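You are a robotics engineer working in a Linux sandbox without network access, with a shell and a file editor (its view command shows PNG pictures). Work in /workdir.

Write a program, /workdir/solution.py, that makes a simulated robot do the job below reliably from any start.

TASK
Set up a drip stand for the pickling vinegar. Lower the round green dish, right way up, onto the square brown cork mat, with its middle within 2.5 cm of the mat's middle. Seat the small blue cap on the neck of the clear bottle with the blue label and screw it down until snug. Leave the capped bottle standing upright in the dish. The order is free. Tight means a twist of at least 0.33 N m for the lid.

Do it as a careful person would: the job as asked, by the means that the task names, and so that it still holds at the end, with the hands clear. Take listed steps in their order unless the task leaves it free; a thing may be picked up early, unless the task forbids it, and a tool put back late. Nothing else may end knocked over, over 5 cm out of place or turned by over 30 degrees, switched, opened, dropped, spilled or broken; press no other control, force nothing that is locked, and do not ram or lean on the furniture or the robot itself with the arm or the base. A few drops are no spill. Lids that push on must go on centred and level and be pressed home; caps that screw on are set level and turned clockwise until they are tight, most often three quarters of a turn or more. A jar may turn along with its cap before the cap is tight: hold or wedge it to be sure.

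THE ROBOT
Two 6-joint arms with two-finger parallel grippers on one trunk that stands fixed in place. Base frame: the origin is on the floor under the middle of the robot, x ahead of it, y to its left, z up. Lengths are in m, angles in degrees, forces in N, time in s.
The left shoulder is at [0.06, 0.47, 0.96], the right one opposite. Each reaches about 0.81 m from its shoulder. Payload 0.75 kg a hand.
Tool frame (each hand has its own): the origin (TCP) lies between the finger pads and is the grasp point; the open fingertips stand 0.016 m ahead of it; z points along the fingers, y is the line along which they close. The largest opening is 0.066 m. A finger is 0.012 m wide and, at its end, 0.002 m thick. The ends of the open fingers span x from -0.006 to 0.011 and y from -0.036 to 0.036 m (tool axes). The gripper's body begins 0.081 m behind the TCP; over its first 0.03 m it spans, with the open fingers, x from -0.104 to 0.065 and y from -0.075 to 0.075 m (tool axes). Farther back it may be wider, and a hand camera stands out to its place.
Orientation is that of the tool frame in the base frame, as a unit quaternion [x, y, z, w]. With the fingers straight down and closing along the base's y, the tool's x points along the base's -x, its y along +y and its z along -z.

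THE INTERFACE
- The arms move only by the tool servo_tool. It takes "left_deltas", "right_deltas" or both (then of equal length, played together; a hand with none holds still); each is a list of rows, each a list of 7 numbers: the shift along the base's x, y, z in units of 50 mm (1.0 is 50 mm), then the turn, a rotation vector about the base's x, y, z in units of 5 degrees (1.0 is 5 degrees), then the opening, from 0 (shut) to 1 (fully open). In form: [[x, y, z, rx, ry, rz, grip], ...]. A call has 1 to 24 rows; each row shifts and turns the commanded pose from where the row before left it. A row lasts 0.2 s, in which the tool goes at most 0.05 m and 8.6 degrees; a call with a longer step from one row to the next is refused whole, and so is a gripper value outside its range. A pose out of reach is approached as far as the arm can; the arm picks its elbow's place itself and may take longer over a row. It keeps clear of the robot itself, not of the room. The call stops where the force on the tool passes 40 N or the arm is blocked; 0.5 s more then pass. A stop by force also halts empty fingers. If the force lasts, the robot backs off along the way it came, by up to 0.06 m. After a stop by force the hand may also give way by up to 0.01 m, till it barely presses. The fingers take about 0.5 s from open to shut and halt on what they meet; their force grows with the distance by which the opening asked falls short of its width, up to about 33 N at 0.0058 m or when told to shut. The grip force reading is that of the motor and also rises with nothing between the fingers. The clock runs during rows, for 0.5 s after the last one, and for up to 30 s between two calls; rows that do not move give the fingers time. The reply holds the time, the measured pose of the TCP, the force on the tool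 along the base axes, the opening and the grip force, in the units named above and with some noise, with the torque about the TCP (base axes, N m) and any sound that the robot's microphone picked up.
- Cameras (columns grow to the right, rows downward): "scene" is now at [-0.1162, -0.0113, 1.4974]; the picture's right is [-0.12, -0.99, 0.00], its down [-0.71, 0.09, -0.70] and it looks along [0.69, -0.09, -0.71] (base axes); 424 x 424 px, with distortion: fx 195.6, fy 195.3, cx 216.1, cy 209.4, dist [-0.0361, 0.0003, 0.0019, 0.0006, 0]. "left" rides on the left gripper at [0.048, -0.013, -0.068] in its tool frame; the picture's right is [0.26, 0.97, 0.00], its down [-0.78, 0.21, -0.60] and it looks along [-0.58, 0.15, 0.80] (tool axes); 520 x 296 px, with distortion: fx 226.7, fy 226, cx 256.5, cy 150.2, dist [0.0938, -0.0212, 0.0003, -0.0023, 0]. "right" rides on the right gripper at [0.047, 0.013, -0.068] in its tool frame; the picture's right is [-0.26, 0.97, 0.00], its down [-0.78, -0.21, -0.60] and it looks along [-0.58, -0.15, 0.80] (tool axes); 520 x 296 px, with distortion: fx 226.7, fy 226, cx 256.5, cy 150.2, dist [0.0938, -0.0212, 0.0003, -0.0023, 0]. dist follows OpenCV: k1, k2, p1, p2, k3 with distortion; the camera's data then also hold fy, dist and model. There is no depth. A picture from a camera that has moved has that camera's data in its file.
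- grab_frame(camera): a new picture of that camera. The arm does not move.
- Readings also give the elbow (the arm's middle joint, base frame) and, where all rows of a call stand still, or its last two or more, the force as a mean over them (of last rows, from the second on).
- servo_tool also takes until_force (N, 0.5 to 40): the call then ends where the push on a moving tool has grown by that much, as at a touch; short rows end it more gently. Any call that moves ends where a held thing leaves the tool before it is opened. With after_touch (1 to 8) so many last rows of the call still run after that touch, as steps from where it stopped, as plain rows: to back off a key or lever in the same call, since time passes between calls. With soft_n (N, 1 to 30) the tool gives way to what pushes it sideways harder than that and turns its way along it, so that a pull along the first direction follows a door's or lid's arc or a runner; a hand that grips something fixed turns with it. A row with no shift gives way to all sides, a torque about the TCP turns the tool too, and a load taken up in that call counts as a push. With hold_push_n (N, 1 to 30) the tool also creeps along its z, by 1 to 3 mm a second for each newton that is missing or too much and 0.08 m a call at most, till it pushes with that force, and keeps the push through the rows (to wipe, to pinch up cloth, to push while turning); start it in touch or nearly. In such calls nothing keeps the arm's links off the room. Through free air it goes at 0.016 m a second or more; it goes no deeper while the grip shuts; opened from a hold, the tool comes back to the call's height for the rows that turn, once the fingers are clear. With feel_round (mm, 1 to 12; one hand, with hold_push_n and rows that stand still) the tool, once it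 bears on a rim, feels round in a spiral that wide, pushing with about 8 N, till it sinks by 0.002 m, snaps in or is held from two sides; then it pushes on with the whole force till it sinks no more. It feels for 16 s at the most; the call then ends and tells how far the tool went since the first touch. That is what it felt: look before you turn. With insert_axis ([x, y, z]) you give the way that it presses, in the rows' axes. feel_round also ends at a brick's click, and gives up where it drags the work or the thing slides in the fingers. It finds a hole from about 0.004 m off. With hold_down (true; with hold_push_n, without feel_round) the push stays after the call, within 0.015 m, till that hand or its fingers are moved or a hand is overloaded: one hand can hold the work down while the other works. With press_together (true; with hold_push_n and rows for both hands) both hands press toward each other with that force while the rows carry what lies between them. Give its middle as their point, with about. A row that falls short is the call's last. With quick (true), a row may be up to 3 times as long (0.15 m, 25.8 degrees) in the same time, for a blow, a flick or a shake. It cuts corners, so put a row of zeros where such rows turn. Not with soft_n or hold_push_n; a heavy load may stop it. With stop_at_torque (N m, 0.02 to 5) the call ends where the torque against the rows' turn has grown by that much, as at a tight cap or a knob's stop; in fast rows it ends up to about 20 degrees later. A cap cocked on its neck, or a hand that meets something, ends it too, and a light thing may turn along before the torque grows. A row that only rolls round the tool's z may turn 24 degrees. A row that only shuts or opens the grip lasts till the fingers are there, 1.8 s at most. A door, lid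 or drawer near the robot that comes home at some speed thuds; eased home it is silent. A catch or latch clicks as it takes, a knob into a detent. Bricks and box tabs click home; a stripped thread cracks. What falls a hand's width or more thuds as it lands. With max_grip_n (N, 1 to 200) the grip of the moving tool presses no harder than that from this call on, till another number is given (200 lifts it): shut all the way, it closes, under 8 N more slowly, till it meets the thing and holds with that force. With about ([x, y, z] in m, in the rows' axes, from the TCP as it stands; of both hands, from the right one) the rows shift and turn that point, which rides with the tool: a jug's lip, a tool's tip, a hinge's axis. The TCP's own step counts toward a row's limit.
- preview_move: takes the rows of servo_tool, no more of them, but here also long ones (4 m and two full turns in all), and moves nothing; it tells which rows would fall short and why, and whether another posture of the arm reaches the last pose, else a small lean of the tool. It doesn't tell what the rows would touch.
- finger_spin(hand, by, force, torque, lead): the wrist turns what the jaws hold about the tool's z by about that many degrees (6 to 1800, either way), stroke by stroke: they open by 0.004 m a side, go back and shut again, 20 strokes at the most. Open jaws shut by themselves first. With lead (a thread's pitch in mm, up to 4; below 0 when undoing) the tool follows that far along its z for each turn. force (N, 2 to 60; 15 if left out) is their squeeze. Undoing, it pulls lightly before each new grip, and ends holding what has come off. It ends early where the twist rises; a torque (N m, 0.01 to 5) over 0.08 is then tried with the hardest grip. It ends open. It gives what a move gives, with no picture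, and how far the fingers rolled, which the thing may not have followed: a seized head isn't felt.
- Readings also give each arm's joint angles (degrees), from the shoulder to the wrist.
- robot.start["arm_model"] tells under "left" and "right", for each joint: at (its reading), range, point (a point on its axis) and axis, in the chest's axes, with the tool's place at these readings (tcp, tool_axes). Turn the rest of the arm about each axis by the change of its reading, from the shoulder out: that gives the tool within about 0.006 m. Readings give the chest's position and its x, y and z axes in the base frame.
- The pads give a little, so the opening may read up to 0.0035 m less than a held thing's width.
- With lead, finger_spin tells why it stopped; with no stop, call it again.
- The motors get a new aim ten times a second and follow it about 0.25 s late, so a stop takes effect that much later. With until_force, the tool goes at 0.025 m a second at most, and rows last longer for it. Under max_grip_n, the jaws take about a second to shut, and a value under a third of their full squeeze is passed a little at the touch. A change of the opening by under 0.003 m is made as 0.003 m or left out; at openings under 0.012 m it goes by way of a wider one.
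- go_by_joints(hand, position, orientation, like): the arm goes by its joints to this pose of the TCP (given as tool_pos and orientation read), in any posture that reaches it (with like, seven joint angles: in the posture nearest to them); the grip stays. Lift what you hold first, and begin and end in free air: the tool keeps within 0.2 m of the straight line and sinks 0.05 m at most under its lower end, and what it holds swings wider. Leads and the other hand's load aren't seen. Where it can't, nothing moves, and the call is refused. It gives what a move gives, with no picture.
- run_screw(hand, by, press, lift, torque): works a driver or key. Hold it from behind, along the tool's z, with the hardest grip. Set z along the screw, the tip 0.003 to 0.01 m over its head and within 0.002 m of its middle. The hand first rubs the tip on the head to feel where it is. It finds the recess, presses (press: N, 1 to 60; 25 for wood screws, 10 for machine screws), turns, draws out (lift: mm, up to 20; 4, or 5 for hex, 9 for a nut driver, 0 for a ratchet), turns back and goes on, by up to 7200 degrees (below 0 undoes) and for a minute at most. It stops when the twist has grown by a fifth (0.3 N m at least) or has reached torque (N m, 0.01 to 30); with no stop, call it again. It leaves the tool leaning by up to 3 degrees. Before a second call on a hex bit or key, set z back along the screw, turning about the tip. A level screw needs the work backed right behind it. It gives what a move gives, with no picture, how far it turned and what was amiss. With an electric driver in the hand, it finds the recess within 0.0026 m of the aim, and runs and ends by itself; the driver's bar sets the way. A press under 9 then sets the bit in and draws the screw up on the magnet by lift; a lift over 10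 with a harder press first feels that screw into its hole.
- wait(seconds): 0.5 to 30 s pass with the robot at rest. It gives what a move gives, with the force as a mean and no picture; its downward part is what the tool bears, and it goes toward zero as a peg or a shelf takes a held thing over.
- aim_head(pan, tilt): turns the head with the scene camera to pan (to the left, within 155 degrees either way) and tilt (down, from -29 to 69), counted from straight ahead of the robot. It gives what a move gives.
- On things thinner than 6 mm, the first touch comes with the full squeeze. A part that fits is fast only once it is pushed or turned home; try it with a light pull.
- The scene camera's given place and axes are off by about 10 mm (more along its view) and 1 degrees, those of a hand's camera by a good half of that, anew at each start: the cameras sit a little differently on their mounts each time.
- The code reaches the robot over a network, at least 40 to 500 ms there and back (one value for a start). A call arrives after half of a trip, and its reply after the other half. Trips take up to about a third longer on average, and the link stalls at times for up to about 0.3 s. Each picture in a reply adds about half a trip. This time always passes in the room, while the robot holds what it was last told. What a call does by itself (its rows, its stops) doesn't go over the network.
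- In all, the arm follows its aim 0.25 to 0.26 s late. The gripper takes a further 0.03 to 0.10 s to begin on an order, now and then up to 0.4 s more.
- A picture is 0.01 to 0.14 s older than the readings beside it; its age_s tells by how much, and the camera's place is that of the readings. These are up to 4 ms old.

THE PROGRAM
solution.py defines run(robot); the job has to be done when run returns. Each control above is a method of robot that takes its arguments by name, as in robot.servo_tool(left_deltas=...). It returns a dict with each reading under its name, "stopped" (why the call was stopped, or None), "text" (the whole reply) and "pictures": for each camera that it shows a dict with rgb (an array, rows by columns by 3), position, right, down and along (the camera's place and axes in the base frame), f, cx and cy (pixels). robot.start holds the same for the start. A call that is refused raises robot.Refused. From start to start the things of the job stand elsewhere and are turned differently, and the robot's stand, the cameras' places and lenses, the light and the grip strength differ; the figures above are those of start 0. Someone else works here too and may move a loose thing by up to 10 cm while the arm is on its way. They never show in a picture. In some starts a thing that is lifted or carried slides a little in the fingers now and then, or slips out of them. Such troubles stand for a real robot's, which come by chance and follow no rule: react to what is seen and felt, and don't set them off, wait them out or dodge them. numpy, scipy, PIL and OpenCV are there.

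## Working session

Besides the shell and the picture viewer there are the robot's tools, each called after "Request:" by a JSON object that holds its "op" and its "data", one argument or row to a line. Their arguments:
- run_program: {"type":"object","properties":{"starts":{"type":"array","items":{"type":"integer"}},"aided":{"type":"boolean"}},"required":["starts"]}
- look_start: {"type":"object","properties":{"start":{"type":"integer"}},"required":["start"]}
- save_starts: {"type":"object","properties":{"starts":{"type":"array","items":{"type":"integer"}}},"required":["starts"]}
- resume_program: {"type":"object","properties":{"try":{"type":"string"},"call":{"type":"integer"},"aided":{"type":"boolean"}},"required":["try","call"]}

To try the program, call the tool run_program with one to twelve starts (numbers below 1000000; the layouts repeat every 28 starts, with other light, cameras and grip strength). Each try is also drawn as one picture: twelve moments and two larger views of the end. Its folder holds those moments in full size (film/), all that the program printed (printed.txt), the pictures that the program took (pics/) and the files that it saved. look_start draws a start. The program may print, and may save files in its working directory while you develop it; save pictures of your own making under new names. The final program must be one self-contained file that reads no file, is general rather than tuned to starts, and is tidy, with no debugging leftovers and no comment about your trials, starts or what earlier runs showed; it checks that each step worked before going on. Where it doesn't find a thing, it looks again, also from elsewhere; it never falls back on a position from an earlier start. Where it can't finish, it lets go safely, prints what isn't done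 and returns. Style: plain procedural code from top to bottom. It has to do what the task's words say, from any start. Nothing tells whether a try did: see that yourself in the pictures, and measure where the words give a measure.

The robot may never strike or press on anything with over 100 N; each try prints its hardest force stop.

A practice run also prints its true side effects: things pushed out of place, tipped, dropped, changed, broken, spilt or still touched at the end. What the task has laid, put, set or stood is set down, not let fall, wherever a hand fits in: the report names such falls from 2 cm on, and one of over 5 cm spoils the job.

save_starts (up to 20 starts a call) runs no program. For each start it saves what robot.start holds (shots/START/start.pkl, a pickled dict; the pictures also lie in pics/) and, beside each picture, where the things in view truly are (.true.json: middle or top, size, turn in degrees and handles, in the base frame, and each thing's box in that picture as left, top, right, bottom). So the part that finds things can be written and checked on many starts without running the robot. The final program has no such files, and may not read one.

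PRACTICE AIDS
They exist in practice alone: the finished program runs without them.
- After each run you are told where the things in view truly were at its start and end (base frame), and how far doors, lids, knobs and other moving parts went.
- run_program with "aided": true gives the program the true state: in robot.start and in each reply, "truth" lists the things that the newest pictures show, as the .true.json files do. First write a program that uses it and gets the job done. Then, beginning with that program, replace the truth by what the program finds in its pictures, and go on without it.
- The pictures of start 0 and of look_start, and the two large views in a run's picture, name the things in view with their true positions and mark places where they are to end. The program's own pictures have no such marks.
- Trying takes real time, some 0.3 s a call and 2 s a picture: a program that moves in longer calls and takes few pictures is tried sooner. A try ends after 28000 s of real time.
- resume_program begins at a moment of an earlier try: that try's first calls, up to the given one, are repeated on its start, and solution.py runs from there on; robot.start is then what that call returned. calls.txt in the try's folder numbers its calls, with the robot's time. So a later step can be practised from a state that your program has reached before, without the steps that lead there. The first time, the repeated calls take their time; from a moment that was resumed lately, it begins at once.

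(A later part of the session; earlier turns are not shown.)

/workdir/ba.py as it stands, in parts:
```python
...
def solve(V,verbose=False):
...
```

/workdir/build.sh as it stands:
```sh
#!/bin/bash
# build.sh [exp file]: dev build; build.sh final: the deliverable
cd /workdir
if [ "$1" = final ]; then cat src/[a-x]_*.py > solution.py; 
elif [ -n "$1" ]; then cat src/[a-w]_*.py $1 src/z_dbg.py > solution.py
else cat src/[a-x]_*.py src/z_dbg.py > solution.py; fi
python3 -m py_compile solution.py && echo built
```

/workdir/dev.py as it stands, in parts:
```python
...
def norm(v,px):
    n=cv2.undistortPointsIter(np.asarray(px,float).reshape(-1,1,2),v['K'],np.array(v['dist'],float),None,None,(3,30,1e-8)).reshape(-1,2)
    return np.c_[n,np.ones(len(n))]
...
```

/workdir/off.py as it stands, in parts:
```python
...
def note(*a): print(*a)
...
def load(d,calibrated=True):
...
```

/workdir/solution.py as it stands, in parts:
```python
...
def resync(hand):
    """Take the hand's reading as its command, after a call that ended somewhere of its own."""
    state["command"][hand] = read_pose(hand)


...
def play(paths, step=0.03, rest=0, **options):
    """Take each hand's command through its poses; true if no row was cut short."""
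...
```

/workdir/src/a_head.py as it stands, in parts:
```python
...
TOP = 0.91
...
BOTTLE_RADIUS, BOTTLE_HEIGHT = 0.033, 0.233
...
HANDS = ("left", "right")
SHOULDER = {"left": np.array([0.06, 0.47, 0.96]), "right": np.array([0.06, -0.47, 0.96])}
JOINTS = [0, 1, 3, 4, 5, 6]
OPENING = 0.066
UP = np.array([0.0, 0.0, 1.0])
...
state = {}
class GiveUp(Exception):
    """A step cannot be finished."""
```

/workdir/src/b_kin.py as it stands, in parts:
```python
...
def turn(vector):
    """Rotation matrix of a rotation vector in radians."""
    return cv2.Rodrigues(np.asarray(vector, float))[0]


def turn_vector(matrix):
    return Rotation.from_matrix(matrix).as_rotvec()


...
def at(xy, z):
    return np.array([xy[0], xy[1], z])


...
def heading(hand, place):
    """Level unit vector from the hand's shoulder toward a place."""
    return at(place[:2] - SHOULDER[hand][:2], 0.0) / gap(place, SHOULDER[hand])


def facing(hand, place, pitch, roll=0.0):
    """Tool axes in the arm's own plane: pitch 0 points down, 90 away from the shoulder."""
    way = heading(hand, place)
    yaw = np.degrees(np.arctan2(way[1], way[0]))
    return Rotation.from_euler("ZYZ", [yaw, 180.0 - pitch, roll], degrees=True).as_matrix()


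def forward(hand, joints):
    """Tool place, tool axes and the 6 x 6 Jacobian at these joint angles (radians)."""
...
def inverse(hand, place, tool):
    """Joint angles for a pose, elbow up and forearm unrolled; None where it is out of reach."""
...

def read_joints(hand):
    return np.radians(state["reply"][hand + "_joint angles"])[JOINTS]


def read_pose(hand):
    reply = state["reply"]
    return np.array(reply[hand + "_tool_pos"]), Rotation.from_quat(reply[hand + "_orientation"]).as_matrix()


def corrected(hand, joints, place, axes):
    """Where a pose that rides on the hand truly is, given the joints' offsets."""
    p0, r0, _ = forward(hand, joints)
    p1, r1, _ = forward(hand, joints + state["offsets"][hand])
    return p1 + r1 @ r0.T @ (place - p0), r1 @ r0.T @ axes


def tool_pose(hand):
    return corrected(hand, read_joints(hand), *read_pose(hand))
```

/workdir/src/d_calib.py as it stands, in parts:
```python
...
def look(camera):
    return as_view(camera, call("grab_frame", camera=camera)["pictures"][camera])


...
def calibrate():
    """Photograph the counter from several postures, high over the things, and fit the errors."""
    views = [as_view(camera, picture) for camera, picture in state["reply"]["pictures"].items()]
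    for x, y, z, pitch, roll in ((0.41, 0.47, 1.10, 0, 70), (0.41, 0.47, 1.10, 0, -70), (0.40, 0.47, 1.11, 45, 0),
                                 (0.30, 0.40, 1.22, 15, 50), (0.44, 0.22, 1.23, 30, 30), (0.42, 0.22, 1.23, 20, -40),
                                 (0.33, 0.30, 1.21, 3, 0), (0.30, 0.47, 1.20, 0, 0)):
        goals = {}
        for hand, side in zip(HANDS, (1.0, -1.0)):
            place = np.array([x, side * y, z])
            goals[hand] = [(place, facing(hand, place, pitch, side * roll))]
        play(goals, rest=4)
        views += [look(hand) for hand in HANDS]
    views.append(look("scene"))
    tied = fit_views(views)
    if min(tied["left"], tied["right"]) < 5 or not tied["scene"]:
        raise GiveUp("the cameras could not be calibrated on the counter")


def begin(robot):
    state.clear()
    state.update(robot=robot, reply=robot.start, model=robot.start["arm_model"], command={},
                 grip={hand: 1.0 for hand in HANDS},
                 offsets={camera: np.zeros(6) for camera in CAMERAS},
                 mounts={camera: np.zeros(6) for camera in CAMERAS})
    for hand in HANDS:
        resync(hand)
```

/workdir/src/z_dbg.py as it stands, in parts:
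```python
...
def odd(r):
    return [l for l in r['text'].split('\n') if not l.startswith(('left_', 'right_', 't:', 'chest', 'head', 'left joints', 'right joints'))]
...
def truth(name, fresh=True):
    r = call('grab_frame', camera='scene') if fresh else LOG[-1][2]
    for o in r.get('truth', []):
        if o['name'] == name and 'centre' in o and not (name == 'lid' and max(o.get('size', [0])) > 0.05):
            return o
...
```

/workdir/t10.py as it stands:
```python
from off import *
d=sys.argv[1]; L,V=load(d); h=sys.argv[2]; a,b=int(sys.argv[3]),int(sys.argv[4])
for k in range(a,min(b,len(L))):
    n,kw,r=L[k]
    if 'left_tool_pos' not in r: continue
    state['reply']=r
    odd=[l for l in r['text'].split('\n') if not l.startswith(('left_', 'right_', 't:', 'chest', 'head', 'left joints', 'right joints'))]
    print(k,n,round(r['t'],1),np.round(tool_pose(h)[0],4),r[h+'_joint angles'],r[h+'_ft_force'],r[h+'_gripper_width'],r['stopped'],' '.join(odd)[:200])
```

View /workdir/pics/a.png

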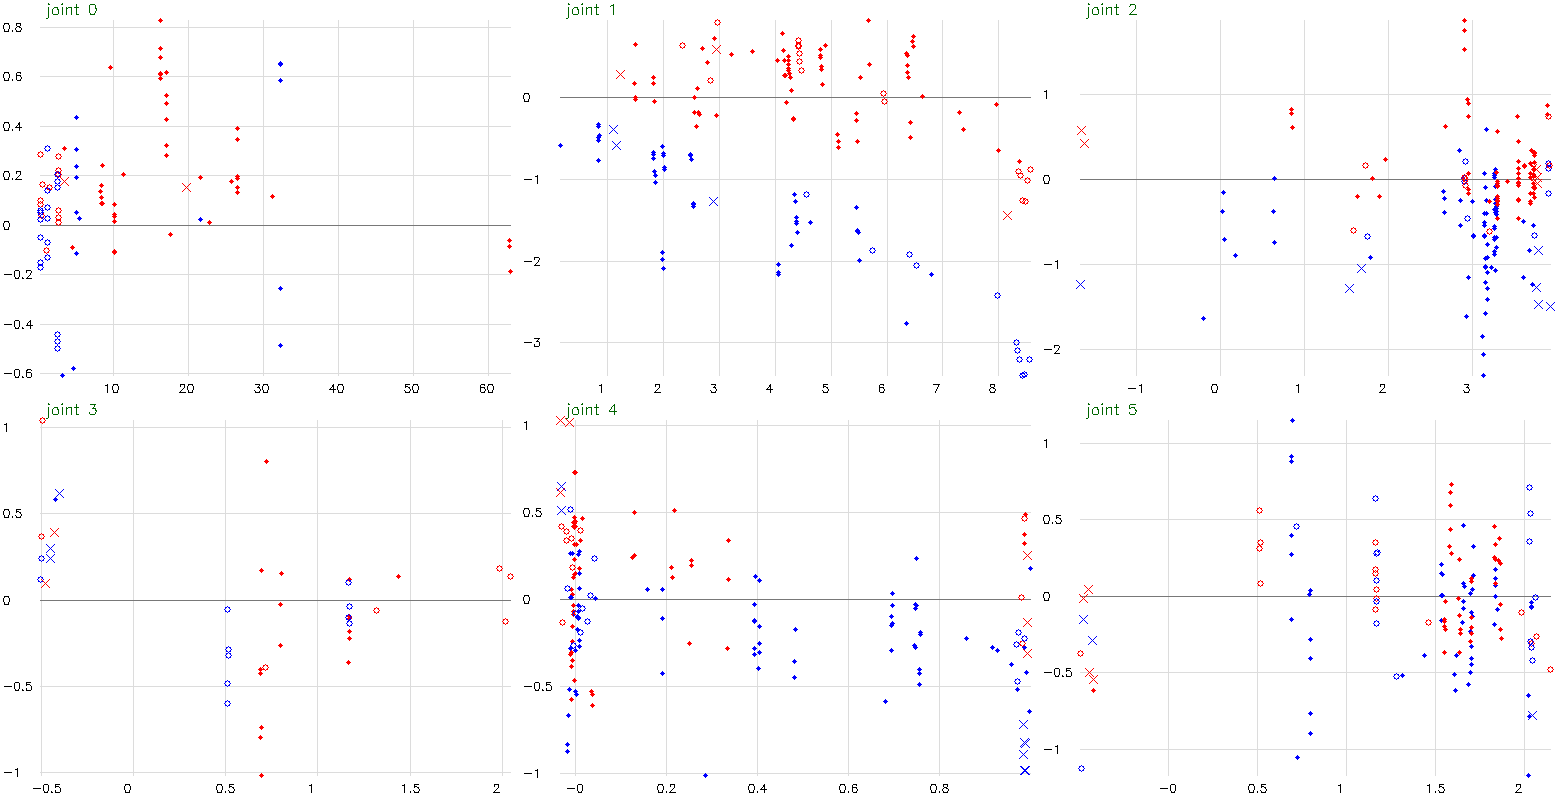

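```bash
cd /workdir && cp src/c_motion.py old_c_motion.py && python3 - <<'E'
s=open('src/b_kin.py').read()
old=s[s.index("def read_joints(hand):"):]
new='''def read_pose(hand):
    reply = state["reply"]
    return np.array(reply[hand + "_tool_pos"]), Rotation.from_quat(reply[hand + "_orientation"]).as_matrix()


def read_joints(hand):
    """The joints' readings, refined by the finer reading of the tool's pose."""
    joints = np.radians(state["reply"][hand + "_joint angles"])[JOINTS]
    (place, tool), (p, axes, jacobian) = read_pose(hand), forward(hand, joints)
    miss = np.r_[place - p, turn_vector(tool @ axes.T)]
    return joints + np.linalg.solve(jacobian.T @ jacobian + 1e-4 * np.eye(6), jacobian.T @ miss)


def corrected(hand, joints, place, axes):
    """Where a pose that rides on the hand truly is, given the joints' offsets."""
    p0, r0, _ = forward(hand, joints)
    p1, r1, _ = forward(hand, joints + state["offsets"][hand])
    return p1 + r1 @ r0.T @ (place - p0), r1 @ r0.T @ axes


def tool_pose(hand):
    return corrected(hand, read_joints(hand), *read_pose(hand))


'''
open('src/b_kin.py','w').write(s.replace(old,new))
s=open('src/d_calib.py').read()
s=s.replace('''            goals[hand] = [(place, facing(hand, place, pitch, side * roll))]
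        play(goals, rest=4)''','''            goals[hand] = straight(hand, place, facing(hand, place, pitch, side * roll))
        follow(goals, rest=4)''')
s=s.replace('''model=robot.start["arm_model"], command={},
                 grip={hand: 1.0 for hand in HANDS},''','''model=robot.start["arm_model"],
                 grip={hand: 1.0 for hand in HANDS}, lead={hand: np.zeros(6) for hand in HANDS},''')
s=s.replace('''    for hand in HANDS:
        resync(hand)
''','')
open('src/d_calib.py','w').write(s)
E
cat > src/c_motion.py <<'E'
# ---------------------------------------------------------------- moving

def call(control, **arguments):
    reply = getattr(state["robot"], control)(**arguments)
    if "left_tool_pos" in reply:
        state["reply"] = reply
    return reply


def posture(hand, place, tool):
    """The joint readings at which the hand truly is at this pose."""
    joints = inverse(hand, place, tool)
    if joints is None:
        raise GiveUp(f"the {hand} hand cannot reach {np.round(place, 3)}")
    return joints - state["offsets"][hand]


def dead_band(joints):
    """How far each joint's command has to lead before its friction lets it follow."""
    return np.radians([0.1, np.clip(0.7 + 0.5 * joints[1], 0.4, 0.95), 0.25, 0.0, 0.15, 0.0])


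def straight(hand, place, tool, step=0.03):
    """Postures on the straight way from where the hand is to a pose."""
    start, axes = tool_pose(hand)
    twist = turn_vector(tool @ axes.T)
    count = int(max(np.linalg.norm(place - start) / step, np.linalg.norm(twist) / 0.11)) + 1
    return [posture(hand, start + (place - start) * k / count, turn(twist * k / count) @ axes)
            for k in range(1, count + 1)]


def rows_along(hand, path):
    """Rows that take the hand through these postures, each joint led by its dead band."""
    joints = read_joints(hand)
    place, tool, _ = forward(hand, joints + state["lead"][hand])
    rows = []
    for goal in path:
        state["lead"][hand] = np.sign(goal - joints) * dead_band(goal) * (np.abs(goal - joints) > 4e-4)
        next_place, next_tool, _ = forward(hand, goal + state["lead"][hand])
        row = np.r_[(next_place - place) / 0.05, np.degrees(turn_vector(next_tool @ tool.T)) / 5.0]
        count = int(max(np.linalg.norm(row[:3]) / 0.95, np.linalg.norm(row[3:]) / 1.65)) + 1
        rows += [row / count] * count
        joints, place, tool = goal, next_place, next_tool
    return rows


def send(rows, rest=0, **options):
    """Play each hand's rows and then some still ones; true if no row was cut short."""
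    count = max(map(len, rows.values())) + rest
    deltas = {hand + "_deltas": [list(map(float, row)) + [state["grip"][hand]]
                                 for row in (r + [np.zeros(6)] * count)[:count]] for hand, r in rows.items()}
    for first in range(0, count, 24):
        reply = call("servo_tool", **{name: r[first:first + 24] for name, r in deltas.items()}, **options)
        if reply["stopped"] or "out of reach" in reply["text"]:
            state["lead"].update({hand: np.zeros(6) for hand in rows})
            return False
    return True


def follow(paths, rest=0, **options):
    return send({hand: rows_along(hand, path) for hand, path in paths.items()}, rest, **options)


def swing(hand, place, tool):
    """Go by evenly turning joints, which takes the wrist smoothly through its straight posture."""
    goal = posture(hand, place, tool)
    for _ in range(3):
        start = read_joints(hand)
        count = int(np.degrees(np.abs(goal - start).max()) / 4.0) + 1
        if follow({hand: np.linspace(start, goal, count + 1)[1:]}):
            return
    raise GiveUp(f"the {hand} arm is stuck")


def glide(hand, place, tool, stride=0.03, step=0.015):
    """Go straight in short calls, each of which makes up for the lag of the one before."""
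    path = straight(hand, place, tool, step)
    size = max(1, round(stride / step))
    for first in range(0, len(path), size):
        if not follow({hand: path[first:first + size]}):
            return False
    return True


def settle(hand, place, tool, within=0.0012, tries=8):
    """Correct the hand till it is at the pose, and ease the joints; returns how far off it is."""
    goal = posture(hand, place, tool)
    for attempt in range(tries + 1):
        here, axes = tool_pose(hand)
        note('settle', hand, attempt, np.round((place - here) * 1000, 1), np.round(np.degrees(turn_vector(tool @ axes.T)), 1), 'dq', np.round(np.degrees(goal - read_joints(hand)), 2), state['reply'][hand + '_ft_force'])
        miss = np.linalg.norm(np.r_[place - here, 0.05 * turn_vector(tool @ axes.T)])
        if miss < within or attempt == tries:
            break
        follow({hand: [goal]})
    follow({hand: [read_joints(hand)]})
    note('eased', np.round((place - tool_pose(hand)[0]) * 1000, 1), state['reply'][hand + '_ft_force'])
    return np.linalg.norm(place - tool_pose(hand)[0])


def set_grip(hand, width, **options):
    state["grip"][hand] = float(np.clip(width / OPENING, 0.0, 1.0))
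    send({hand: []}, rest=3, **options)
    return state["reply"][hand + "_gripper_width"]


E
cat > exp3.py <<'E'
def show(name):
    o = truth(name); note(name, o['centre'], 'tilt', o['tilt'], 'yaw', o['yaw'], o['foot_top_z']); return np.array(o['centre'])
def run(robot):
    begin(robot); calibrate()
    b = show('condiment bottle')
    R = facing('left', b, 100); G = at(b, TOP + 0.200) - R @ [0.003, 0, 0.005]
    pre = G - heading('left', b) * 0.06
    swing('left', at(pre, 1.25), facing('left', b, 60))
    swing('left', at(pre, 1.20), R); note(state['reply']['left_joint angles'], odd(state['reply']))
    glide('left', pre, R); settle('left', pre, R); look('left')
    glide('left', G, R); settle('left', G, R); look('left')
    note('grip', set_grip('left', 0.0), state['reply']['left_grasp_force']); show('condiment bottle')
    way = heading('left', b); base = at(SHOULDER['left'], G[2])
    glide('left', G + UP * 0.04, R); settle('left', G + UP * 0.04, R, 0.003, 3); show('condiment bottle')
    note('weight', call('wait', seconds=1.0)['left_ft_force'])
    for r in (0.55, 0.60, 0.64, 0.68, 0.72):
        glide('left', base + way * r + UP * 0.05, R); settle('left', base + way * r + UP * 0.05, R, 0.003, 2)
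        note('IN from', r)
        P = base + way * (r - 0.03) + UP * 0.05
        glide('left', P, R); 
        if settle('left', P, R, 0.003, 3) > 0.012: break
    show('condiment bottle')
    glide('left', at(tool_pose('left')[0], G[2] - 0.003), R); show('condiment bottle'); set_grip('left', 0.066)
E
./build.sh exp3.py; python3 - <<'E'
import json,glob,numpy as np
for s in range(28):
    f=[x for x in glob.glob(f'/workdir/shots/{s}/**/*scene*.true.json',recursive=True)][0]
    T=json.load(open(f)); T=T if isinstance(T,list) else T.get('things',T)
    g=lambda n:[o for o in T if o['name']==n and 'centre' in o and not(n=='lid' and max(o['size'])>.05)]
    out=f'{s:2d} '
    for n in ('condiment bottle','lid','cork trivet','nut dish'):
        o=g(n)
        if not o: out+=' '*31; continue
        c=np.array(o[0]['centre']); out+=f"| {c[0]:.2f} {c[1]:5.2f} L{np.hypot(c[0]-.06,c[1]-.47):.2f} R{np.hypot(c[0]-.06,c[1]+.47):.2f} "
        if n=='cork trivet': out+=f"y{o[0]['yaw']%90:3.0f} "
    print(out)
E
```

```text
built
 0 | 0.48  0.18 L0.51 R0.77 | 0.47  0.27 L0.46 R0.85 | 0.43  0.00 L0.60 R0.60 y  5 | 0.48 -0.32 L0.89 R0.45 
 1 | 0.49  0.18 L0.52 R0.78 | 0.37  0.27 L0.37 R0.80 | 0.36 -0.01 L0.57 R0.56 y 12 | 0.38 -0.25 L0.79 R0.39 
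 2 | 0.53  0.21 L0.54 R0.83 | 0.42  0.27 L0.41 R0.82 | 0.43  0.04 L0.57 R0.64 y 22 | 0.53 -0.24 L0.85 R0.52 
 3 | 0.44  0.19 L0.48 R0.76 | 0.42  0.32 L0.39 R0.87 | 0.40  0.01 L0.58 R0.59 y  3 | 0.37 -0.29 L0.83 R0.36 
 4 | 0.37  0.13 L0.46 R0.68 | 0.37  0.22 L0.40 R0.76 | 0.44 -0.05 L0.64 R0.56 y  6 | 0.36 -0.37 L0.89 R0.31 
 5 | 0.39  0.14 L0.47 R0.70 | 0.37  0.22 L0.40 R0.76 | 0.33 -0.07 L0.60 R0.48 y  0 | 0.37 -0.27 L0.81 R0.37 
 6 | 0.37  0.11 L0.48 R0.66 | 0.42  0.22 L0.44 R0.78 | 0.41 -0.06 L0.63 R0.54 y 82 | 0.45 -0.32 L0.88 R0.42 
 7 | 0.30  0.17 L0.38 R0.69 | 0.37  0.32 L0.34 R0.85 | 0.39 -0.01 L0.58 R0.56 y 57 | 0.45 -0.23 L0.80 R0.46 
 8 | 0.52  0.27 L0.50 R0.87 | 0.42  0.32 L0.39 R0.87 | 0.44  0.08 L0.54 R0.67 y  2 | 0.44 -0.20 L0.77 R0.47 
 9 | 0.47  0.30 L0.45 R0.87 | 0.37  0.27 L0.37 R0.80 | 0.37  0.06 L0.52 R0.62 y 87 | 0.38 -0.20 L0.74 R0.42 
10 | 0.29  0.15 L0.39 R0.66 | 0.37  0.27 L0.37 R0.80 | 0.35 -0.10 L0.64 R0.47 y 11 | 0.41 -0.32 L0.86 R0.38 
11 | 0.39  0.18 L0.44 R0.72 | 0.37  0.27 L0.37 R0.80 | 0.39 -0.03 L0.59 R0.55 y  6 | 0.39 -0.25 L0.79 R0.39 
12 | 0.38  0.15 L0.45 R0.70 | 0.37  0.32 L0.34 R0.85 | 0.43 -0.05 L0.64 R0.56 y  0 | 0.39 -0.24 L0.79 R0.40 
13 | 0.34  0.18 L0.40 R0.71 | 0.37  0.27 L0.37 R0.80 | 0.44 -0.02 L0.62 R0.59 y  0 | 0.36 -0.31 L0.84 R0.34 
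14 | 0.60  0.23 L0.59 R0.89 | 0.47  0.27 L0.46 R0.85 | 0.47  0.00 L0.62 R0.63 y  4 | 0.54 -0.20 L0.83 R0.55 
15 | 0.41  0.13 L0.48 R0.69 | 0.37  0.27 L0.37 R0.80 | 0.43 -0.07 L0.65 R0.55 y  2 | 0.32 -0.24 L0.75 R0.35 
16 | 0.46  0.19 L0.49 R0.77 | 0.42  0.32 L0.39 R0.87 | 0.39  0.03 L0.55 R0.60 y  0 | 0.43 -0.16 L0.73 R0.48 
17 | 0.35  0.17 L0.42 R0.70 | 0.42  0.22 L0.44 R0.78 | 0.42  0.01 L0.59 R0.60 y 86 | 0.45 -0.26 L0.83 R0.44 
18 | 0.38  0.19 L0.43 R0.74 | 0.42  0.27 L0.41 R0.82 | 0.41 -0.01 L0.59 R0.57 y 87 | 0.40 -0.25 L0.79 R0.40 
19 | 0.29  0.15 L0.40 R0.66 | 0.37  0.27 L0.37 R0.80 | 0.40 -0.07 L0.64 R0.53 y  7 | 0.31 -0.33 L0.84 R0.29 
20 | 0.40  0.09 L0.51 R0.66 | 0.37  0.22 L0.40 R0.76 | 0.34 -0.10 L0.64 R0.46 y  8 | 0.34 -0.31 L0.83 R0.32 
21 | 0.46  0.04 L0.59 R0.65 | 0.37  0.17 L0.43 R0.71 | 0.38 -0.16 L0.71 R0.44 y 88 | 0.38 -0.37 L0.90 R0.33 
22 | 0.40  0.20 L0.44 R0.75 | 0.37  0.27 L0.37 R0.80 | 0.41  0.02 L0.57 R0.60 y  1 | 0.41 -0.29 L0.84 R0.39 
23 | 0.49  0.22 L0.49 R0.81 | 0.42  0.32 L0.39 R0.87 | 0.42  0.03 L0.57 R0.62 y 83 | 0.49 -0.23 L0.82 R0.49 
24 | 0.45  0.27 L0.44 R0.83 | 0.37  0.27 L0.37 R0.80 | 0.35  0.01 L0.54 R0.56 y  5 | 0.44 -0.24 L0.81 R0.44 
25 | 0.39  0.15 L0.46 R0.70 | 0.37  0.27 L0.37 R0.80 | 0.36 -0.02 L0.57 R0.54 y  0 | 0.33 -0.31 L0.83 R0.31 
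26 | 0.45  0.14 L0.51 R0.73 | 0.42  0.22 L0.44 R0.78 | 0.43 -0.06 L0.65 R0.56 y 10 | 0.50 -0.27 L0.86 R0.48 
27 | 0.52  0.19 L0.54 R0.81 | 0.37  0.27 L0.37 R0.80 | 0.39 -0.09 L0.65 R0.50 y 81 | 0.42 -0.32 L0.87 R0.39 
```

Request:
{"op": "run_program", "data": {
  "starts": [12],
  "aided": true
}}

```text
start 12: the program ran to its end; ended at 107 s after 85 calls; force stops 2, the hardest at 40 N; side effects: vinegar bottle is still touched; picture: runs/008_start12/film.png
truly, at the start (base frame, m): nut dish middle [0.385, -0.245, 0.93], turned 155.0 degrees; cork trivet middle [0.426, -0.049, 0.913], turned 90.0 degrees; condiment bottle middle [0.382, 0.153, 1.026], turned 132.0 degrees; nut dish top [0.385, -0.245, 0.914], turned 155.0 degrees; apple ring middle [0.31, -0.53, 0.913], turned -90.0 degrees; apple ring middle [0.385, -0.53, 0.913], turned -90.0 degrees; lid middle [0.37, 0.32, 0.919], turned -90.0 degrees; apple ring middle [0.46, -0.53, 0.913], turned -90.0 degrees; popping corn cup middle [0.34, 0.7, 0.94], turned -90.0 degrees; lid middle [0.63, -0.485, 0.999], turned -90.0 degrees; screw-top jelly jar middle [0.63, -0.485, 0.956], turned -90.0 degrees; popper switch middle [0.463, 0.78, 0.954], turned to 0.0 degrees (shut 0.0, open 60.0); pint canning jar middle [0.6, -0.255, 0.971], turned -90.0 degrees; dehydrator top tray middle [0.597, -0.76, 1.077], slid to 0.0 (shut 0.0, open 0.19); popper hood middle [0.548, 0.819, 1.169], turned to -0.0 degrees (shut 0.0, open 100.0); jar cabinet right drawer middle [0.462, 0.474, 0.755], slid to 0.0 (shut 0.0, open 0.368)
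truly, at the end (base frame, m): nut dish middle [0.385, -0.245, 0.93], turned 155.0 degrees; cork trivet middle [0.426, -0.049, 0.913], turned 90.0 degrees; condiment bottle middle [0.52, -0.005, 1.048], turned 113.0 degrees; nut dish top [0.385, -0.245, 0.914], turned 155.0 degrees; tongs middle [0.586, -0.039, 0.925], turned -80.0 degrees; funnel middle [0.7, -0.055, 0.972], turned -90.0 degrees; apple ring middle [0.31, -0.53, 0.913], turned -90.0 degrees; apple ring middle [0.385, -0.53, 0.913], turned -90.0 degrees; pint canning jar middle [0.6, -0.255, 0.971], turned -90.0 degrees; apple ring middle [0.46, -0.53, 0.913], turned -90.0 degrees; lid middle [0.63, -0.485, 0.999], turned -90.0 degrees; window cabinet left drawer middle [0.463, -0.056, 0.756], slid to 0.0 (shut 0.0, open 0.368); lid middle [0.37, 0.32, 0.919], turned -90.0 degrees; blind slat middle [0.85, -0.23, 1.155], turned to 0.0 degrees (shut 0.0, open 72.0); blind slat middle [0.85, -0.23, 1.201], turned to 0.0 degrees (shut 0.0, open 72.0); screw-top jelly jar middle [0.63, -0.485, 0.956], turned -90.0 degrees
truly, parts that move: popper switch turns from 0 (shut) to 60 (open) degrees: 0 at the start, 0 to 0 on the way, 0 at the end; dehydrator top tray slides from 0 (shut) to 190 (open) mm: 0 at the start, 0 to 0 on the way, 0 at the end; popper hood turns from 0 (shut) to 100 (open) degrees: -0 at the start, -0 to -0 on the way, -0 at the end; jar cabinet right drawer slides from 0 (shut) to 368 (open) mm: 0 at the start, 0 to 0 on the way, 0 at the end; window cabinet right drawer slides from 0 (shut) to 368 (open) mm: 0 at the start, 0 to 0 on the way, 0 at the end; dehydrator middle tray slides from 0 (shut) to 190 (open) mm: 0 at the start, 0 to 0 on the way, 0 at the end; blind slat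 turns from 0 (shut) to 72 (open) degrees: 0 at the start, 0 to 0 on the way, 0 at the end; blind slat turns from 0 (shut) to 72 (open) degrees: 0 at the start, 0 to 0 on the way, 0 at the end
```

```bash
cd /workdir && cat runs/008_start12/notes.txt | cut -c1-170 | tr -s ' '; python3 t10.py runs/008_start12 left 44 90 | cut -c1-150
```

```text
[27] condiment bottle [0.382, 0.153, 1.026] tilt 0 yaw 132.0 [0.91, 1.143]
[29] [43.8, -30.3, 0.0, 136.1, -0.6, -26.8, 0.8] []
[32] settle left 0 [ 0.5 -0.3 0.1] [-0.2 -0.1 0. ] dq [-0. 0.24 -0.06 0.03 -0.35 0.04] [1.9, 1.3, 8.7]
[33] eased [ 0.2 -0.3 0.6] [2.4, 0.9, -0.2]
[37] settle left 0 [-0.9 -0.3 1.1] [ 0. 0.1 -0.2] dq [ 0.04 -0.3 -0.02 -0.2 0.41 0.18] [-9.3, 9.5, 1.0]
[38] settle left 1 [-0.6 0.7 2.5] [-0. -0.4 0.3] dq [ 0.2 -0.35 0.02 0.62 0.01 -0.75] [2.9, -2.1, -7.6]
[39] settle left 2 [-0.3 0.4 0.7] [-0. -0.2 0.2] dq [ 0.13 -0.11 0.04 0.41 -0.06 -0.42] [8.9, -6.2, -6.1]
[40] eased [0.1 0.7 0.7] [2.6, -1.3, -7.7]
[42] grip 0.0252 30.3
[43] condiment bottle [0.381, 0.152, 1.027] tilt 1 yaw 132.0 [0.91, 1.144]
[45] settle left 0 [-0.2 0.2 -1.7] [-0.1 -0. 0.2] dq [ 0.19 0.17 0.28 0.65 -0.55 -0.54] [1.0, -3.5, -18.3]
[46] eased [-0.4 -0.3 -2.9] [4.6, -3.6, -6.9]
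[47] condiment bottle [0.382, 0.151, 1.069] tilt 2 yaw 132.0 [0.951, 1.186]
[48] weight [3.9, -0.6, -9.1]
[52] settle left 0 [-0.8 -0.1 0.1] [ 0.2 -0.1 0.1] dq [ 0.16 -0.1 0.08 0.44 0.05 -0.61] [-14.0, 10.8, -8.8]
[53] eased [-1.5 0.2 0.7] [-10.3, 8.3, -11.0]
[53] IN from 0.55
[55] settle left 0 [ 0.4 -1.2 -1.9] [ 0. 0.2 -0.4] dq [-0.12 0.29 -0.05 -0.82 -0.08 0.88] [15.8, -12.2, -6.3]
[56] eased [ 0.9 -1. -1.6] [7.0, -7.7, -10.2]
[59] settle left 0 [-0.6 -0.2 3.2] [-0.1 -0.2 0. ] dq [ 0.09 -0.21 -0.22 0.22 0.25 -0.28] [-15.0, 12.6, -8.3]
[60] settle left 1 [-0.6 1.9 -0.1] [ 0. -0.1 -0.1] dq [-0.17 -0.28 0.47 -0.51 -0.25 0.35] [-3.5, 5.9, -13.6]
[61] eased [-0.6 2.1 -0.1] [-1.6, 1.2, -6.3]
[61] IN from 0.6
[63] settle left 0 [-0.8 0.5 -1.4] [-0. 0.1 -0. ] dq [ 0.02 -0.05 0.35 -0.01 -0.29 0.07] [16.4, -14.8, -6.7]
[64] eased [-0.3 0.1 -0.9] [7.9, -7.2, -8.4]
[67] settle left 0 [-0.1 0.8 0.4] [-0.1 -0.2 0.3] dq [ 0.07 -0.08 0.2 0.77 -0.36 -0.84] [-16.1, 14.0, -8.5]
[68] eased [-1.4 0.2 -0. ] [-4.7, 4.5, -5.6]
[68] IN from 0.64
[70] settle left 0 [-0.8 0.9 -3.1] [0. 0.1 0.1] dq [ 0.06 -0.05 0.62 0.38 -0.46 -0.28] [16.4, -17.3, -5.7]
[71] settle left 1 [ 0.8 -0.4 0.1] [0. 0.1 0.1] dq [ 0.05 0.1 -0.25 0.4 0.26 -0.31] [17.8, -16.9, -6.5]
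[72] eased [-0.2 -1.9 -0.2] [11.4, -11.0, -4.0]
[75] settle left 0 [0.5 0.3 1.3] [-0.2 -0.3 -0.1] dq [-0.1 0.07 -0.14 -0.46 -0.25 0.42] [-15.8, 18.0, -9.3]
[76] eased [0.4 1. 0.7] [-6.1, 5.6, -5.5]
[76] IN from 0.68
[77] settle left 0 [-14.5 16.6 23.6] [-1.5 -1.1 0.3] dq [-0.04 -4.96 4.61 0.78 -1.53 -0.45] [-14.6, 13.6, -4.6]
[78] settle left 1 [-7.6 7.7 22.9] [-1.4 -1.5 0.1] dq [ 0.04 -2.76 1.24 0.38 -0.49 -0.41] [18.1, -20.5, -5.0]
[79] settle left 2 [-6.2 4.9 23.3] [-1.5 -1.5 -0.4] dq [-0.06 -2.22 0.35 -0.96 -0.26 0.95] [1.1, -2.5, -1.7]
[80] settle left 3 [-5. 3.9 23. ] [-1.6 -1.5 -0.3] dq [-0.03 -1.88 -0.06 -0.67 -0.29 0.72] [17.7, -18.4, -8.0]
[81] eased [-4. 4.3 23.3] [10.4, -11.5, -4.6]
[82] condiment bottle [0.533, 0.0, 1.051] tilt 6 yaw 131.0 [0.931, 1.171]
[84] condiment bottle [0.53, 0.004, 1.051] tilt 8 yaw 132.0 [0.93, 1.172]
44 servo_tool 69.0 [0.3798 0.1551 1.1283] [44.6, -11.1, 0.0, 134.5, 2.5, -42.4, -2.1] [3.9, -1.2, -19.5] 0.024 None 
45 servo_tool 69.8 [0.3784 0.1566 1.1538] [44.2, -13.7, 0.0, 132.6, 1.4, -39.5, -1.2] [1.0, -3.5, -18.3] 0.024 None 
46 servo_tool 70.6 [0.3786 0.1571 1.155 ] [44.1, -13.7, 0.0, 132.5, 1.2, -39.6, -1.0] [4.6, -3.6, -6.9] 0.024 None 
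48 wait 72.4 [0.3786 0.1572 1.1556] [44.1, -13.7, 0.0, 132.4, 1.3, -39.6, -1.1] [3.9, -0.6, -9.1] 0.024 None 
49 servo_tool 73.4 [0.3949 0.1387 1.1614] [44.5, -9.4, 0.0, 127.3, 2.0, -39.5, -1.7] [-10.1, 11.0, -8.0] 0.024 None 
50 servo_tool 74.4 [0.4202 0.1148 1.1574] [44.4, -3.2, 0.0, 120.7, 1.8, -38.3, -1.5] [-9.5, 11.6, -8.8] 0.024 None 
51 servo_tool 75.4 [0.4414 0.0938 1.1583] [44.4, 1.9, 0.0, 114.3, 1.7, -36.9, -1.5] [-11.3, 12.4, -8.1] 0.024 None 
52 servo_tool 76.2 [0.4527 0.0843 1.1619] [44.2, 4.2, 0.0, 110.7, 1.5, -35.6, -1.0] [-14.0, 10.8, -8.8] 0.024 None 
53 servo_tool 77.1 [0.4534 0.0839 1.1614] [44.2, 4.3, 0.0, 110.5, 1.3, -35.4, -0.9] [-10.3, 8.3, -11.0] 0.024 None 
54 servo_tool 78.1 [0.4431 0.094  1.154 ] [44.2, 2.3, 0.0, 114.4, 1.4, -36.8, -0.9] [15.0, -13.8, -6.5] 0.024 None 
55 servo_tool 79.1 [0.4302 0.1063 1.164 ] [44.5, -1.4, 0.0, 117.3, 2.7, -36.8, -2.4] [15.8, -12.2, -6.3] 0.024 None 
56 servo_tool 79.9 [0.4297 0.1062 1.1637] [44.5, -1.4, 0.0, 117.4, 2.7, -36.7, -2.5] [7.0, -7.7, -10.2] 0.024 None 
57 servo_tool 80.9 [0.4444 0.0912 1.1691] [44.5, 2.0, 0.0, 112.4, 2.6, -35.7, -2.4] [-13.6, 11.2, -8.4] 0.024 None 
58 servo_tool 82.0 [0.469  0.0664 1.1604] [44.5, 8.5, 0.0, 105.3, 2.5, -34.9, -2.3] [-13.8, 12.2, -8.1] 0.024 None 
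59 servo_tool 83.0 [0.4882 0.0493 1.1589] [44.3, 12.9, 0.0, 99.1, 2.1, -32.6, -1.7] [-15.0, 12.6, -8.3] 0.024 None 
60 servo_tool 83.8 [0.4882 0.0472 1.1622] [44.6, 13.0, 0.0, 98.5, 2.6, -32.2, -2.1] [-3.5, 5.9, -13.6] 0.024 None 
61 servo_tool 84.6 [0.4882 0.047  1.1622] [44.6, 13.0, 0.0, 98.4, 2.6, -32.1, -2.1] [-1.6, 1.2, -6.3] 0.024 None 
62 servo_tool 85.6 [0.4781 0.0599 1.1557] [44.2, 10.4, 0.0, 102.9, 1.6, -33.3, -1.3] [15.5, -16.5, -6.7] 0.0232 None 
63 servo_tool 86.5 [0.467  0.0696 1.1635] [44.4, 7.6, 0.0, 105.8, 1.9, -34.2, -1.6] [16.4, -14.8, -6.7] 0.0234 None 
64 servo_tool 87.3 [0.4665 0.07   1.163 ] [44.4, 7.5, 0.0, 106.0, 1.9, -34.3, -1.6] [7.9, -7.2, -8.4] 0.0234 None 
65 servo_tool 88.3 [0.4814 0.0555 1.1692] [44.4, 11.0, 0.0, 100.6, 2.1, -33.3, -1.8] [-12.8, 14.8, -9.8] 0.0234 None 
66 servo_tool 89.3 [0.506  0.0293 1.1586] [44.4, 17.6, 0.0, 92.1, 1.4, -30.2, -1.2] [-14.7, 14.8, -9.0] 0.0234 None 
67 servo_tool 90.1 [0.5162 0.0202 1.1617] [44.3, 19.9, 0.0, 88.0, 1.4, -28.5, -1.0] [-16.1, 14.0, -8.5] 0.0234 None 
68 servo_tool 90.9 [0.5175 0.0208 1.1621] [44.3, 20.0, 0.0, 87.8, 2.3, -28.3, -1.8] [-4.7, 4.5, -5.6] 0.0234 None 
69 servo_tool 92.0 [0.5061 0.031  1.1517] [44.3, 17.7, 0.0, 92.9, 1.7, -30.2, -1.4] [17.9, -18.0, -7.4] 0.0234 None 
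70 servo_tool 92.8 [0.4955 0.0411 1.1652] [44.3, 14.5, 0.0, 95.8, 1.5, -31.2, -1.2] [16.4, -17.3, -5.7] 0.0234 None 
71 servo_tool 93.6 [0.4939 0.0425 1.162 ] [44.3, 14.4, 0.0, 96.6, 1.5, -31.8, -1.2] [17.8, -16.9, -6.5] 0.0234 None 
72 servo_tool 94.4 [0.4949 0.0439 1.1622] [44.3, 14.3, 0.0, 96.7, 2.5, -32.1, -1.9] [11.4, -11.0, -4.0] 0.0234 None 
73 servo_tool 95.4 [0.5103 0.0287 1.1687] [44.3, 18.1, 0.0, 90.4, 2.5, -30.3, -2.0] [-15.0, 14.3, -8.6] 0.0234 None 
74 servo_tool 96.5 [0.5348 0.0025 1.1593] [44.3, 24.8, 0.0, 80.6, 1.7, -25.9, -1.4] [-17.0, 15.7, -8.4] 0.0234 None 
75 servo_tool 97.3 [ 0.5441 -0.0073  1.1608] [44.4, 27.4, 0.0, 76.1, 2.3, -24.0, -1.9] [-15.8, 18.0, -9.3] 0.0234 None 
76 servo_tool 98.3 [ 0.5442 -0.008   1.1614] [44.5, 27.5, 0.0, 75.8, 2.2, -23.8, -1.8] [-6.1, 5.6, -5.5] 0.0234 None 
77 servo_tool 99.6 [ 0.5377 -0.0026  1.1385] [44.4, 26.6, 0.0, 80.7, 1.3, -26.2, -1.3] [-14.6, 13.6, -4.6] 0.0234 stopped in row 2 (left hand): the fo
78 servo_tool 100.4 [0.5308 0.0063 1.1392] [44.4, 24.4, 0.0, 84.1, 1.6, -27.2, -1.3] [18.1, -20.5, -5.0] 0.0232 None stops so far: 1, the hardest at 4
79 servo_tool 101.6 [0.5294 0.009  1.1388] [44.4, 23.8, 0.0, 85.0, 2.7, -27.4, -2.4] [1.1, -2.5, -1.7] 0.0232 stopped in row 1 (left hand): the force 
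80 servo_tool 102.4 [0.5282 0.0101 1.1391] [44.4, 23.5, 0.0, 85.4, 2.6, -27.3, -2.3] [17.7, -18.4, -8.0] 0.0232 None stops so far: 2, the hardest at 4
81 servo_tool 103.2 [0.5272 0.0097 1.1388] [44.3, 23.4, 0.0, 85.5, 1.1, -27.4, -1.2] [10.4, -11.5, -4.6] 0.0232 None stops so far: 2, the hardest at 4
83 servo_tool 104.4 [0.5213 0.0154 1.1381] [44.4, 23.8, 0.0, 88.7, 2.1, -36.1, -1.7] [1.5, -2.2, 8.4] 0.0232 None stops so far: 2, the hardest at 40 N
85 servo_tool 106.8 [0.5209 0.0151 1.1372] [44.4, 23.8, 0.0, 88.8, 1.9, -36.0, -1.8] [-0.9, -0.2, -2.6] 0.0656 None stops so far: 2, the hardest at 40
```

```bash
cd /workdir
python3 - <<'E'
import pickle,numpy as np
s=pickle.load(open('/workdir/shots/0/start.pkl','rb')); print(s['arm_model']['left']['range'])
E
cat > exp4.py <<'E'
def show(name):
    o = truth(name); note(name, o['centre'], 'tilt', o['tilt'], 'yaw', o['yaw'], o['foot_top_z']); return np.array(o['centre'])
def neck_pose(hand, b, h=0.200):
    R = facing(hand, b, 100); return at(b, TOP + h) - R @ [0.003, 0, 0.005], R
def run(robot):
    begin(robot); calibrate()
    b = show('condiment bottle'); c = show('lid')
    G, R = neck_pose('left', b); pre = G - heading('left', b) * 0.06
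    swing('left', at(pre, 1.25), facing('left', b, 60)); swing('left', at(pre, 1.20), R)
    glide('left', pre, R); look('left'); glide('left', G, R); settle('left', G, R)
    note('grip', set_grip('left', 0.0)); 
    glide('left', G + UP * 0.015, R); show('condiment bottle')
    W = np.array([0.30, 0.15, 0]); G, R = neck_pose('left', W)
    glide('left', G + UP * 0.015, R); show('condiment bottle'); glide('left', G, R, 0.008, 0.004); settle('left', G, R, 0.002, 2); show('condiment bottle')
    set_grip('left', 0.066); b = show('condiment bottle')
    glide('left', G + UP * 0.08, R, 0.08)
    swing('left', at(G - heading('left', W) * 0.06, 1.28), facing('left', W, 45))
    R = facing('left', c, 0); C = at(c, TOP + 0.0185) - R @ [0.003, 0, 0]
    swing('left', at(C, 1.2), R); glide('left', C + UP * 0.05, R, 0.1, 0.03); settle('left', C + UP * 0.04, R); look('left')
    set_grip('left', 0.05); glide('left', C, R, 0.02, 0.01); settle('left', C, R); look('left')
    note('grip', set_grip('left', 0.0)); look('left'); show('lid'); note('tcp', tool_pose('left')[0])
    glide('left', at(C, 1.19), R, 0.15, 0.03); look('left'); c = show('lid'); p, S = tool_pose('left'); note('cap in hand', (c - p) @ S * 1000)
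    G, R = neck_pose('right', b); pre = G - heading('right', b) * 0.07; mid = at(pre - heading('right', b) * 0.08, 1.2)
    swing('right', mid, facing('right', mid, 30)); swing('right', pre + UP * 0.02, R); settle('right', pre, R); look('right')
    glide('right', G, R); settle('right', G, R); note('grip', set_grip('right', 0.0)); b = show('condiment bottle'); look('right')
    R = facing('left', b, 0); N = at(tool_pose('right')[0] + tool_pose('right')[1] @ [0.003, 0, 0.005], TOP + BOTTLE_HEIGHT + 0.0185) - R @ [0.003, 0, 0]
    glide('left', N + UP * 0.025, R, 0.1, 0.02); settle('left', N + UP * 0.008, R); look('left'); look('right'); show('lid'); show('condiment bottle'); note('tcp', tool_pose('left')[0])
E
./build.sh exp4.py
```

```text
[[-175.0, 175.0], [-104.0, 70.0], [0.0, 0.0], [2.0, 178.0], [-175.0, 175.0], [-105.0, 126.0], [-175.0, 175.0]]
built
```

Request:
{"op": "run_program", "data": {
  "starts": [12],
  "aided": true
}}

```text
start 12: the program ran to its end; ended at 141 s after 114 calls; force stops 0; side effects: vinegar bottle is still touched; vinegar bottle/cap is still touched; picture: runs/009_start12/film.png
truly, at the start (base frame, m): nut dish middle [0.385, -0.245, 0.93], turned 155.0 degrees; cork trivet middle [0.426, -0.049, 0.913], turned 90.0 degrees; condiment bottle middle [0.382, 0.153, 1.026], turned 132.0 degrees; nut dish top [0.385, -0.245, 0.914], turned 155.0 degrees; apple ring middle [0.31, -0.53, 0.913], turned -90.0 degrees; apple ring middle [0.385, -0.53, 0.913], turned -90.0 degrees; lid middle [0.37, 0.32, 0.919], turned -90.0 degrees; apple ring middle [0.46, -0.53, 0.913], turned -90.0 degrees; popping corn cup middle [0.34, 0.7, 0.94], turned -90.0 degrees; lid middle [0.63, -0.485, 0.999], turned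 -90.0 degrees; screw-top jelly jar middle [0.63, -0.485, 0.956], turned -90.0 degrees; popper switch middle [0.463, 0.78, 0.954], turned to 0.0 degrees (shut 0.0, open 60.0); pint canning jar middle [0.6, -0.255, 0.971], turned -90.0 degrees; dehydrator top tray middle [0.597, -0.76, 1.077], slid to 0.0 (shut 0.0, open 0.19); popper hood middle [0.548, 0.819, 1.169], turned to -0.0 degrees (shut 0.0, open 100.0); jar cabinet right drawer middle [0.462, 0.474, 0.755], slid to 0.0 (shut 0.0, open 0.368)
truly, at the end (base frame, m): nut dish middle [0.385, -0.245, 0.93], turned 155.0 degrees; cork trivet middle [0.426, -0.049, 0.913], turned 90.0 degrees; condiment bottle middle [0.304, 0.146, 1.027], turned 124.0 degrees; lid middle [0.301, 0.147, 1.159], turned -117.0 degrees; tongs middle [0.586, -0.039, 0.925], turned -80.0 degrees; window cabinet left drawer middle [0.463, -0.056, 0.756], slid to 0.0 (shut 0.0, open 0.368)
truly, parts that move: popper switch turns from 0 (shut) to 60 (open) degrees: 0 at the start, 0 to 0 on the way, 0 at the end; dehydrator top tray slides from 0 (shut) to 190 (open) mm: 0 at the start, 0 to 0 on the way, 0 at the end; popper hood turns from 0 (shut) to 100 (open) degrees: -0 at the start, -0 to -0 on the way, -0 at the end; jar cabinet right drawer slides from 0 (shut) to 368 (open) mm: 0 at the start, 0 to 0 on the way, 0 at the end; window cabinet right drawer slides from 0 (shut) to 368 (open) mm: 0 at the start, 0 to 0 on the way, 0 at the end; dehydrator middle tray slides from 0 (shut) to 190 (open) mm: 0 at the start, 0 to 0 on the way, 0 at the end; blind slat turns from 0 (shut) to 72 (open) degrees: 0 at the start, 0 to 0 on the way, 0 at the end; blind slat turns from 0 (shut) to 72 (open) degrees: 0 at the start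, 0 to 0 on the way, 0 at the end
```

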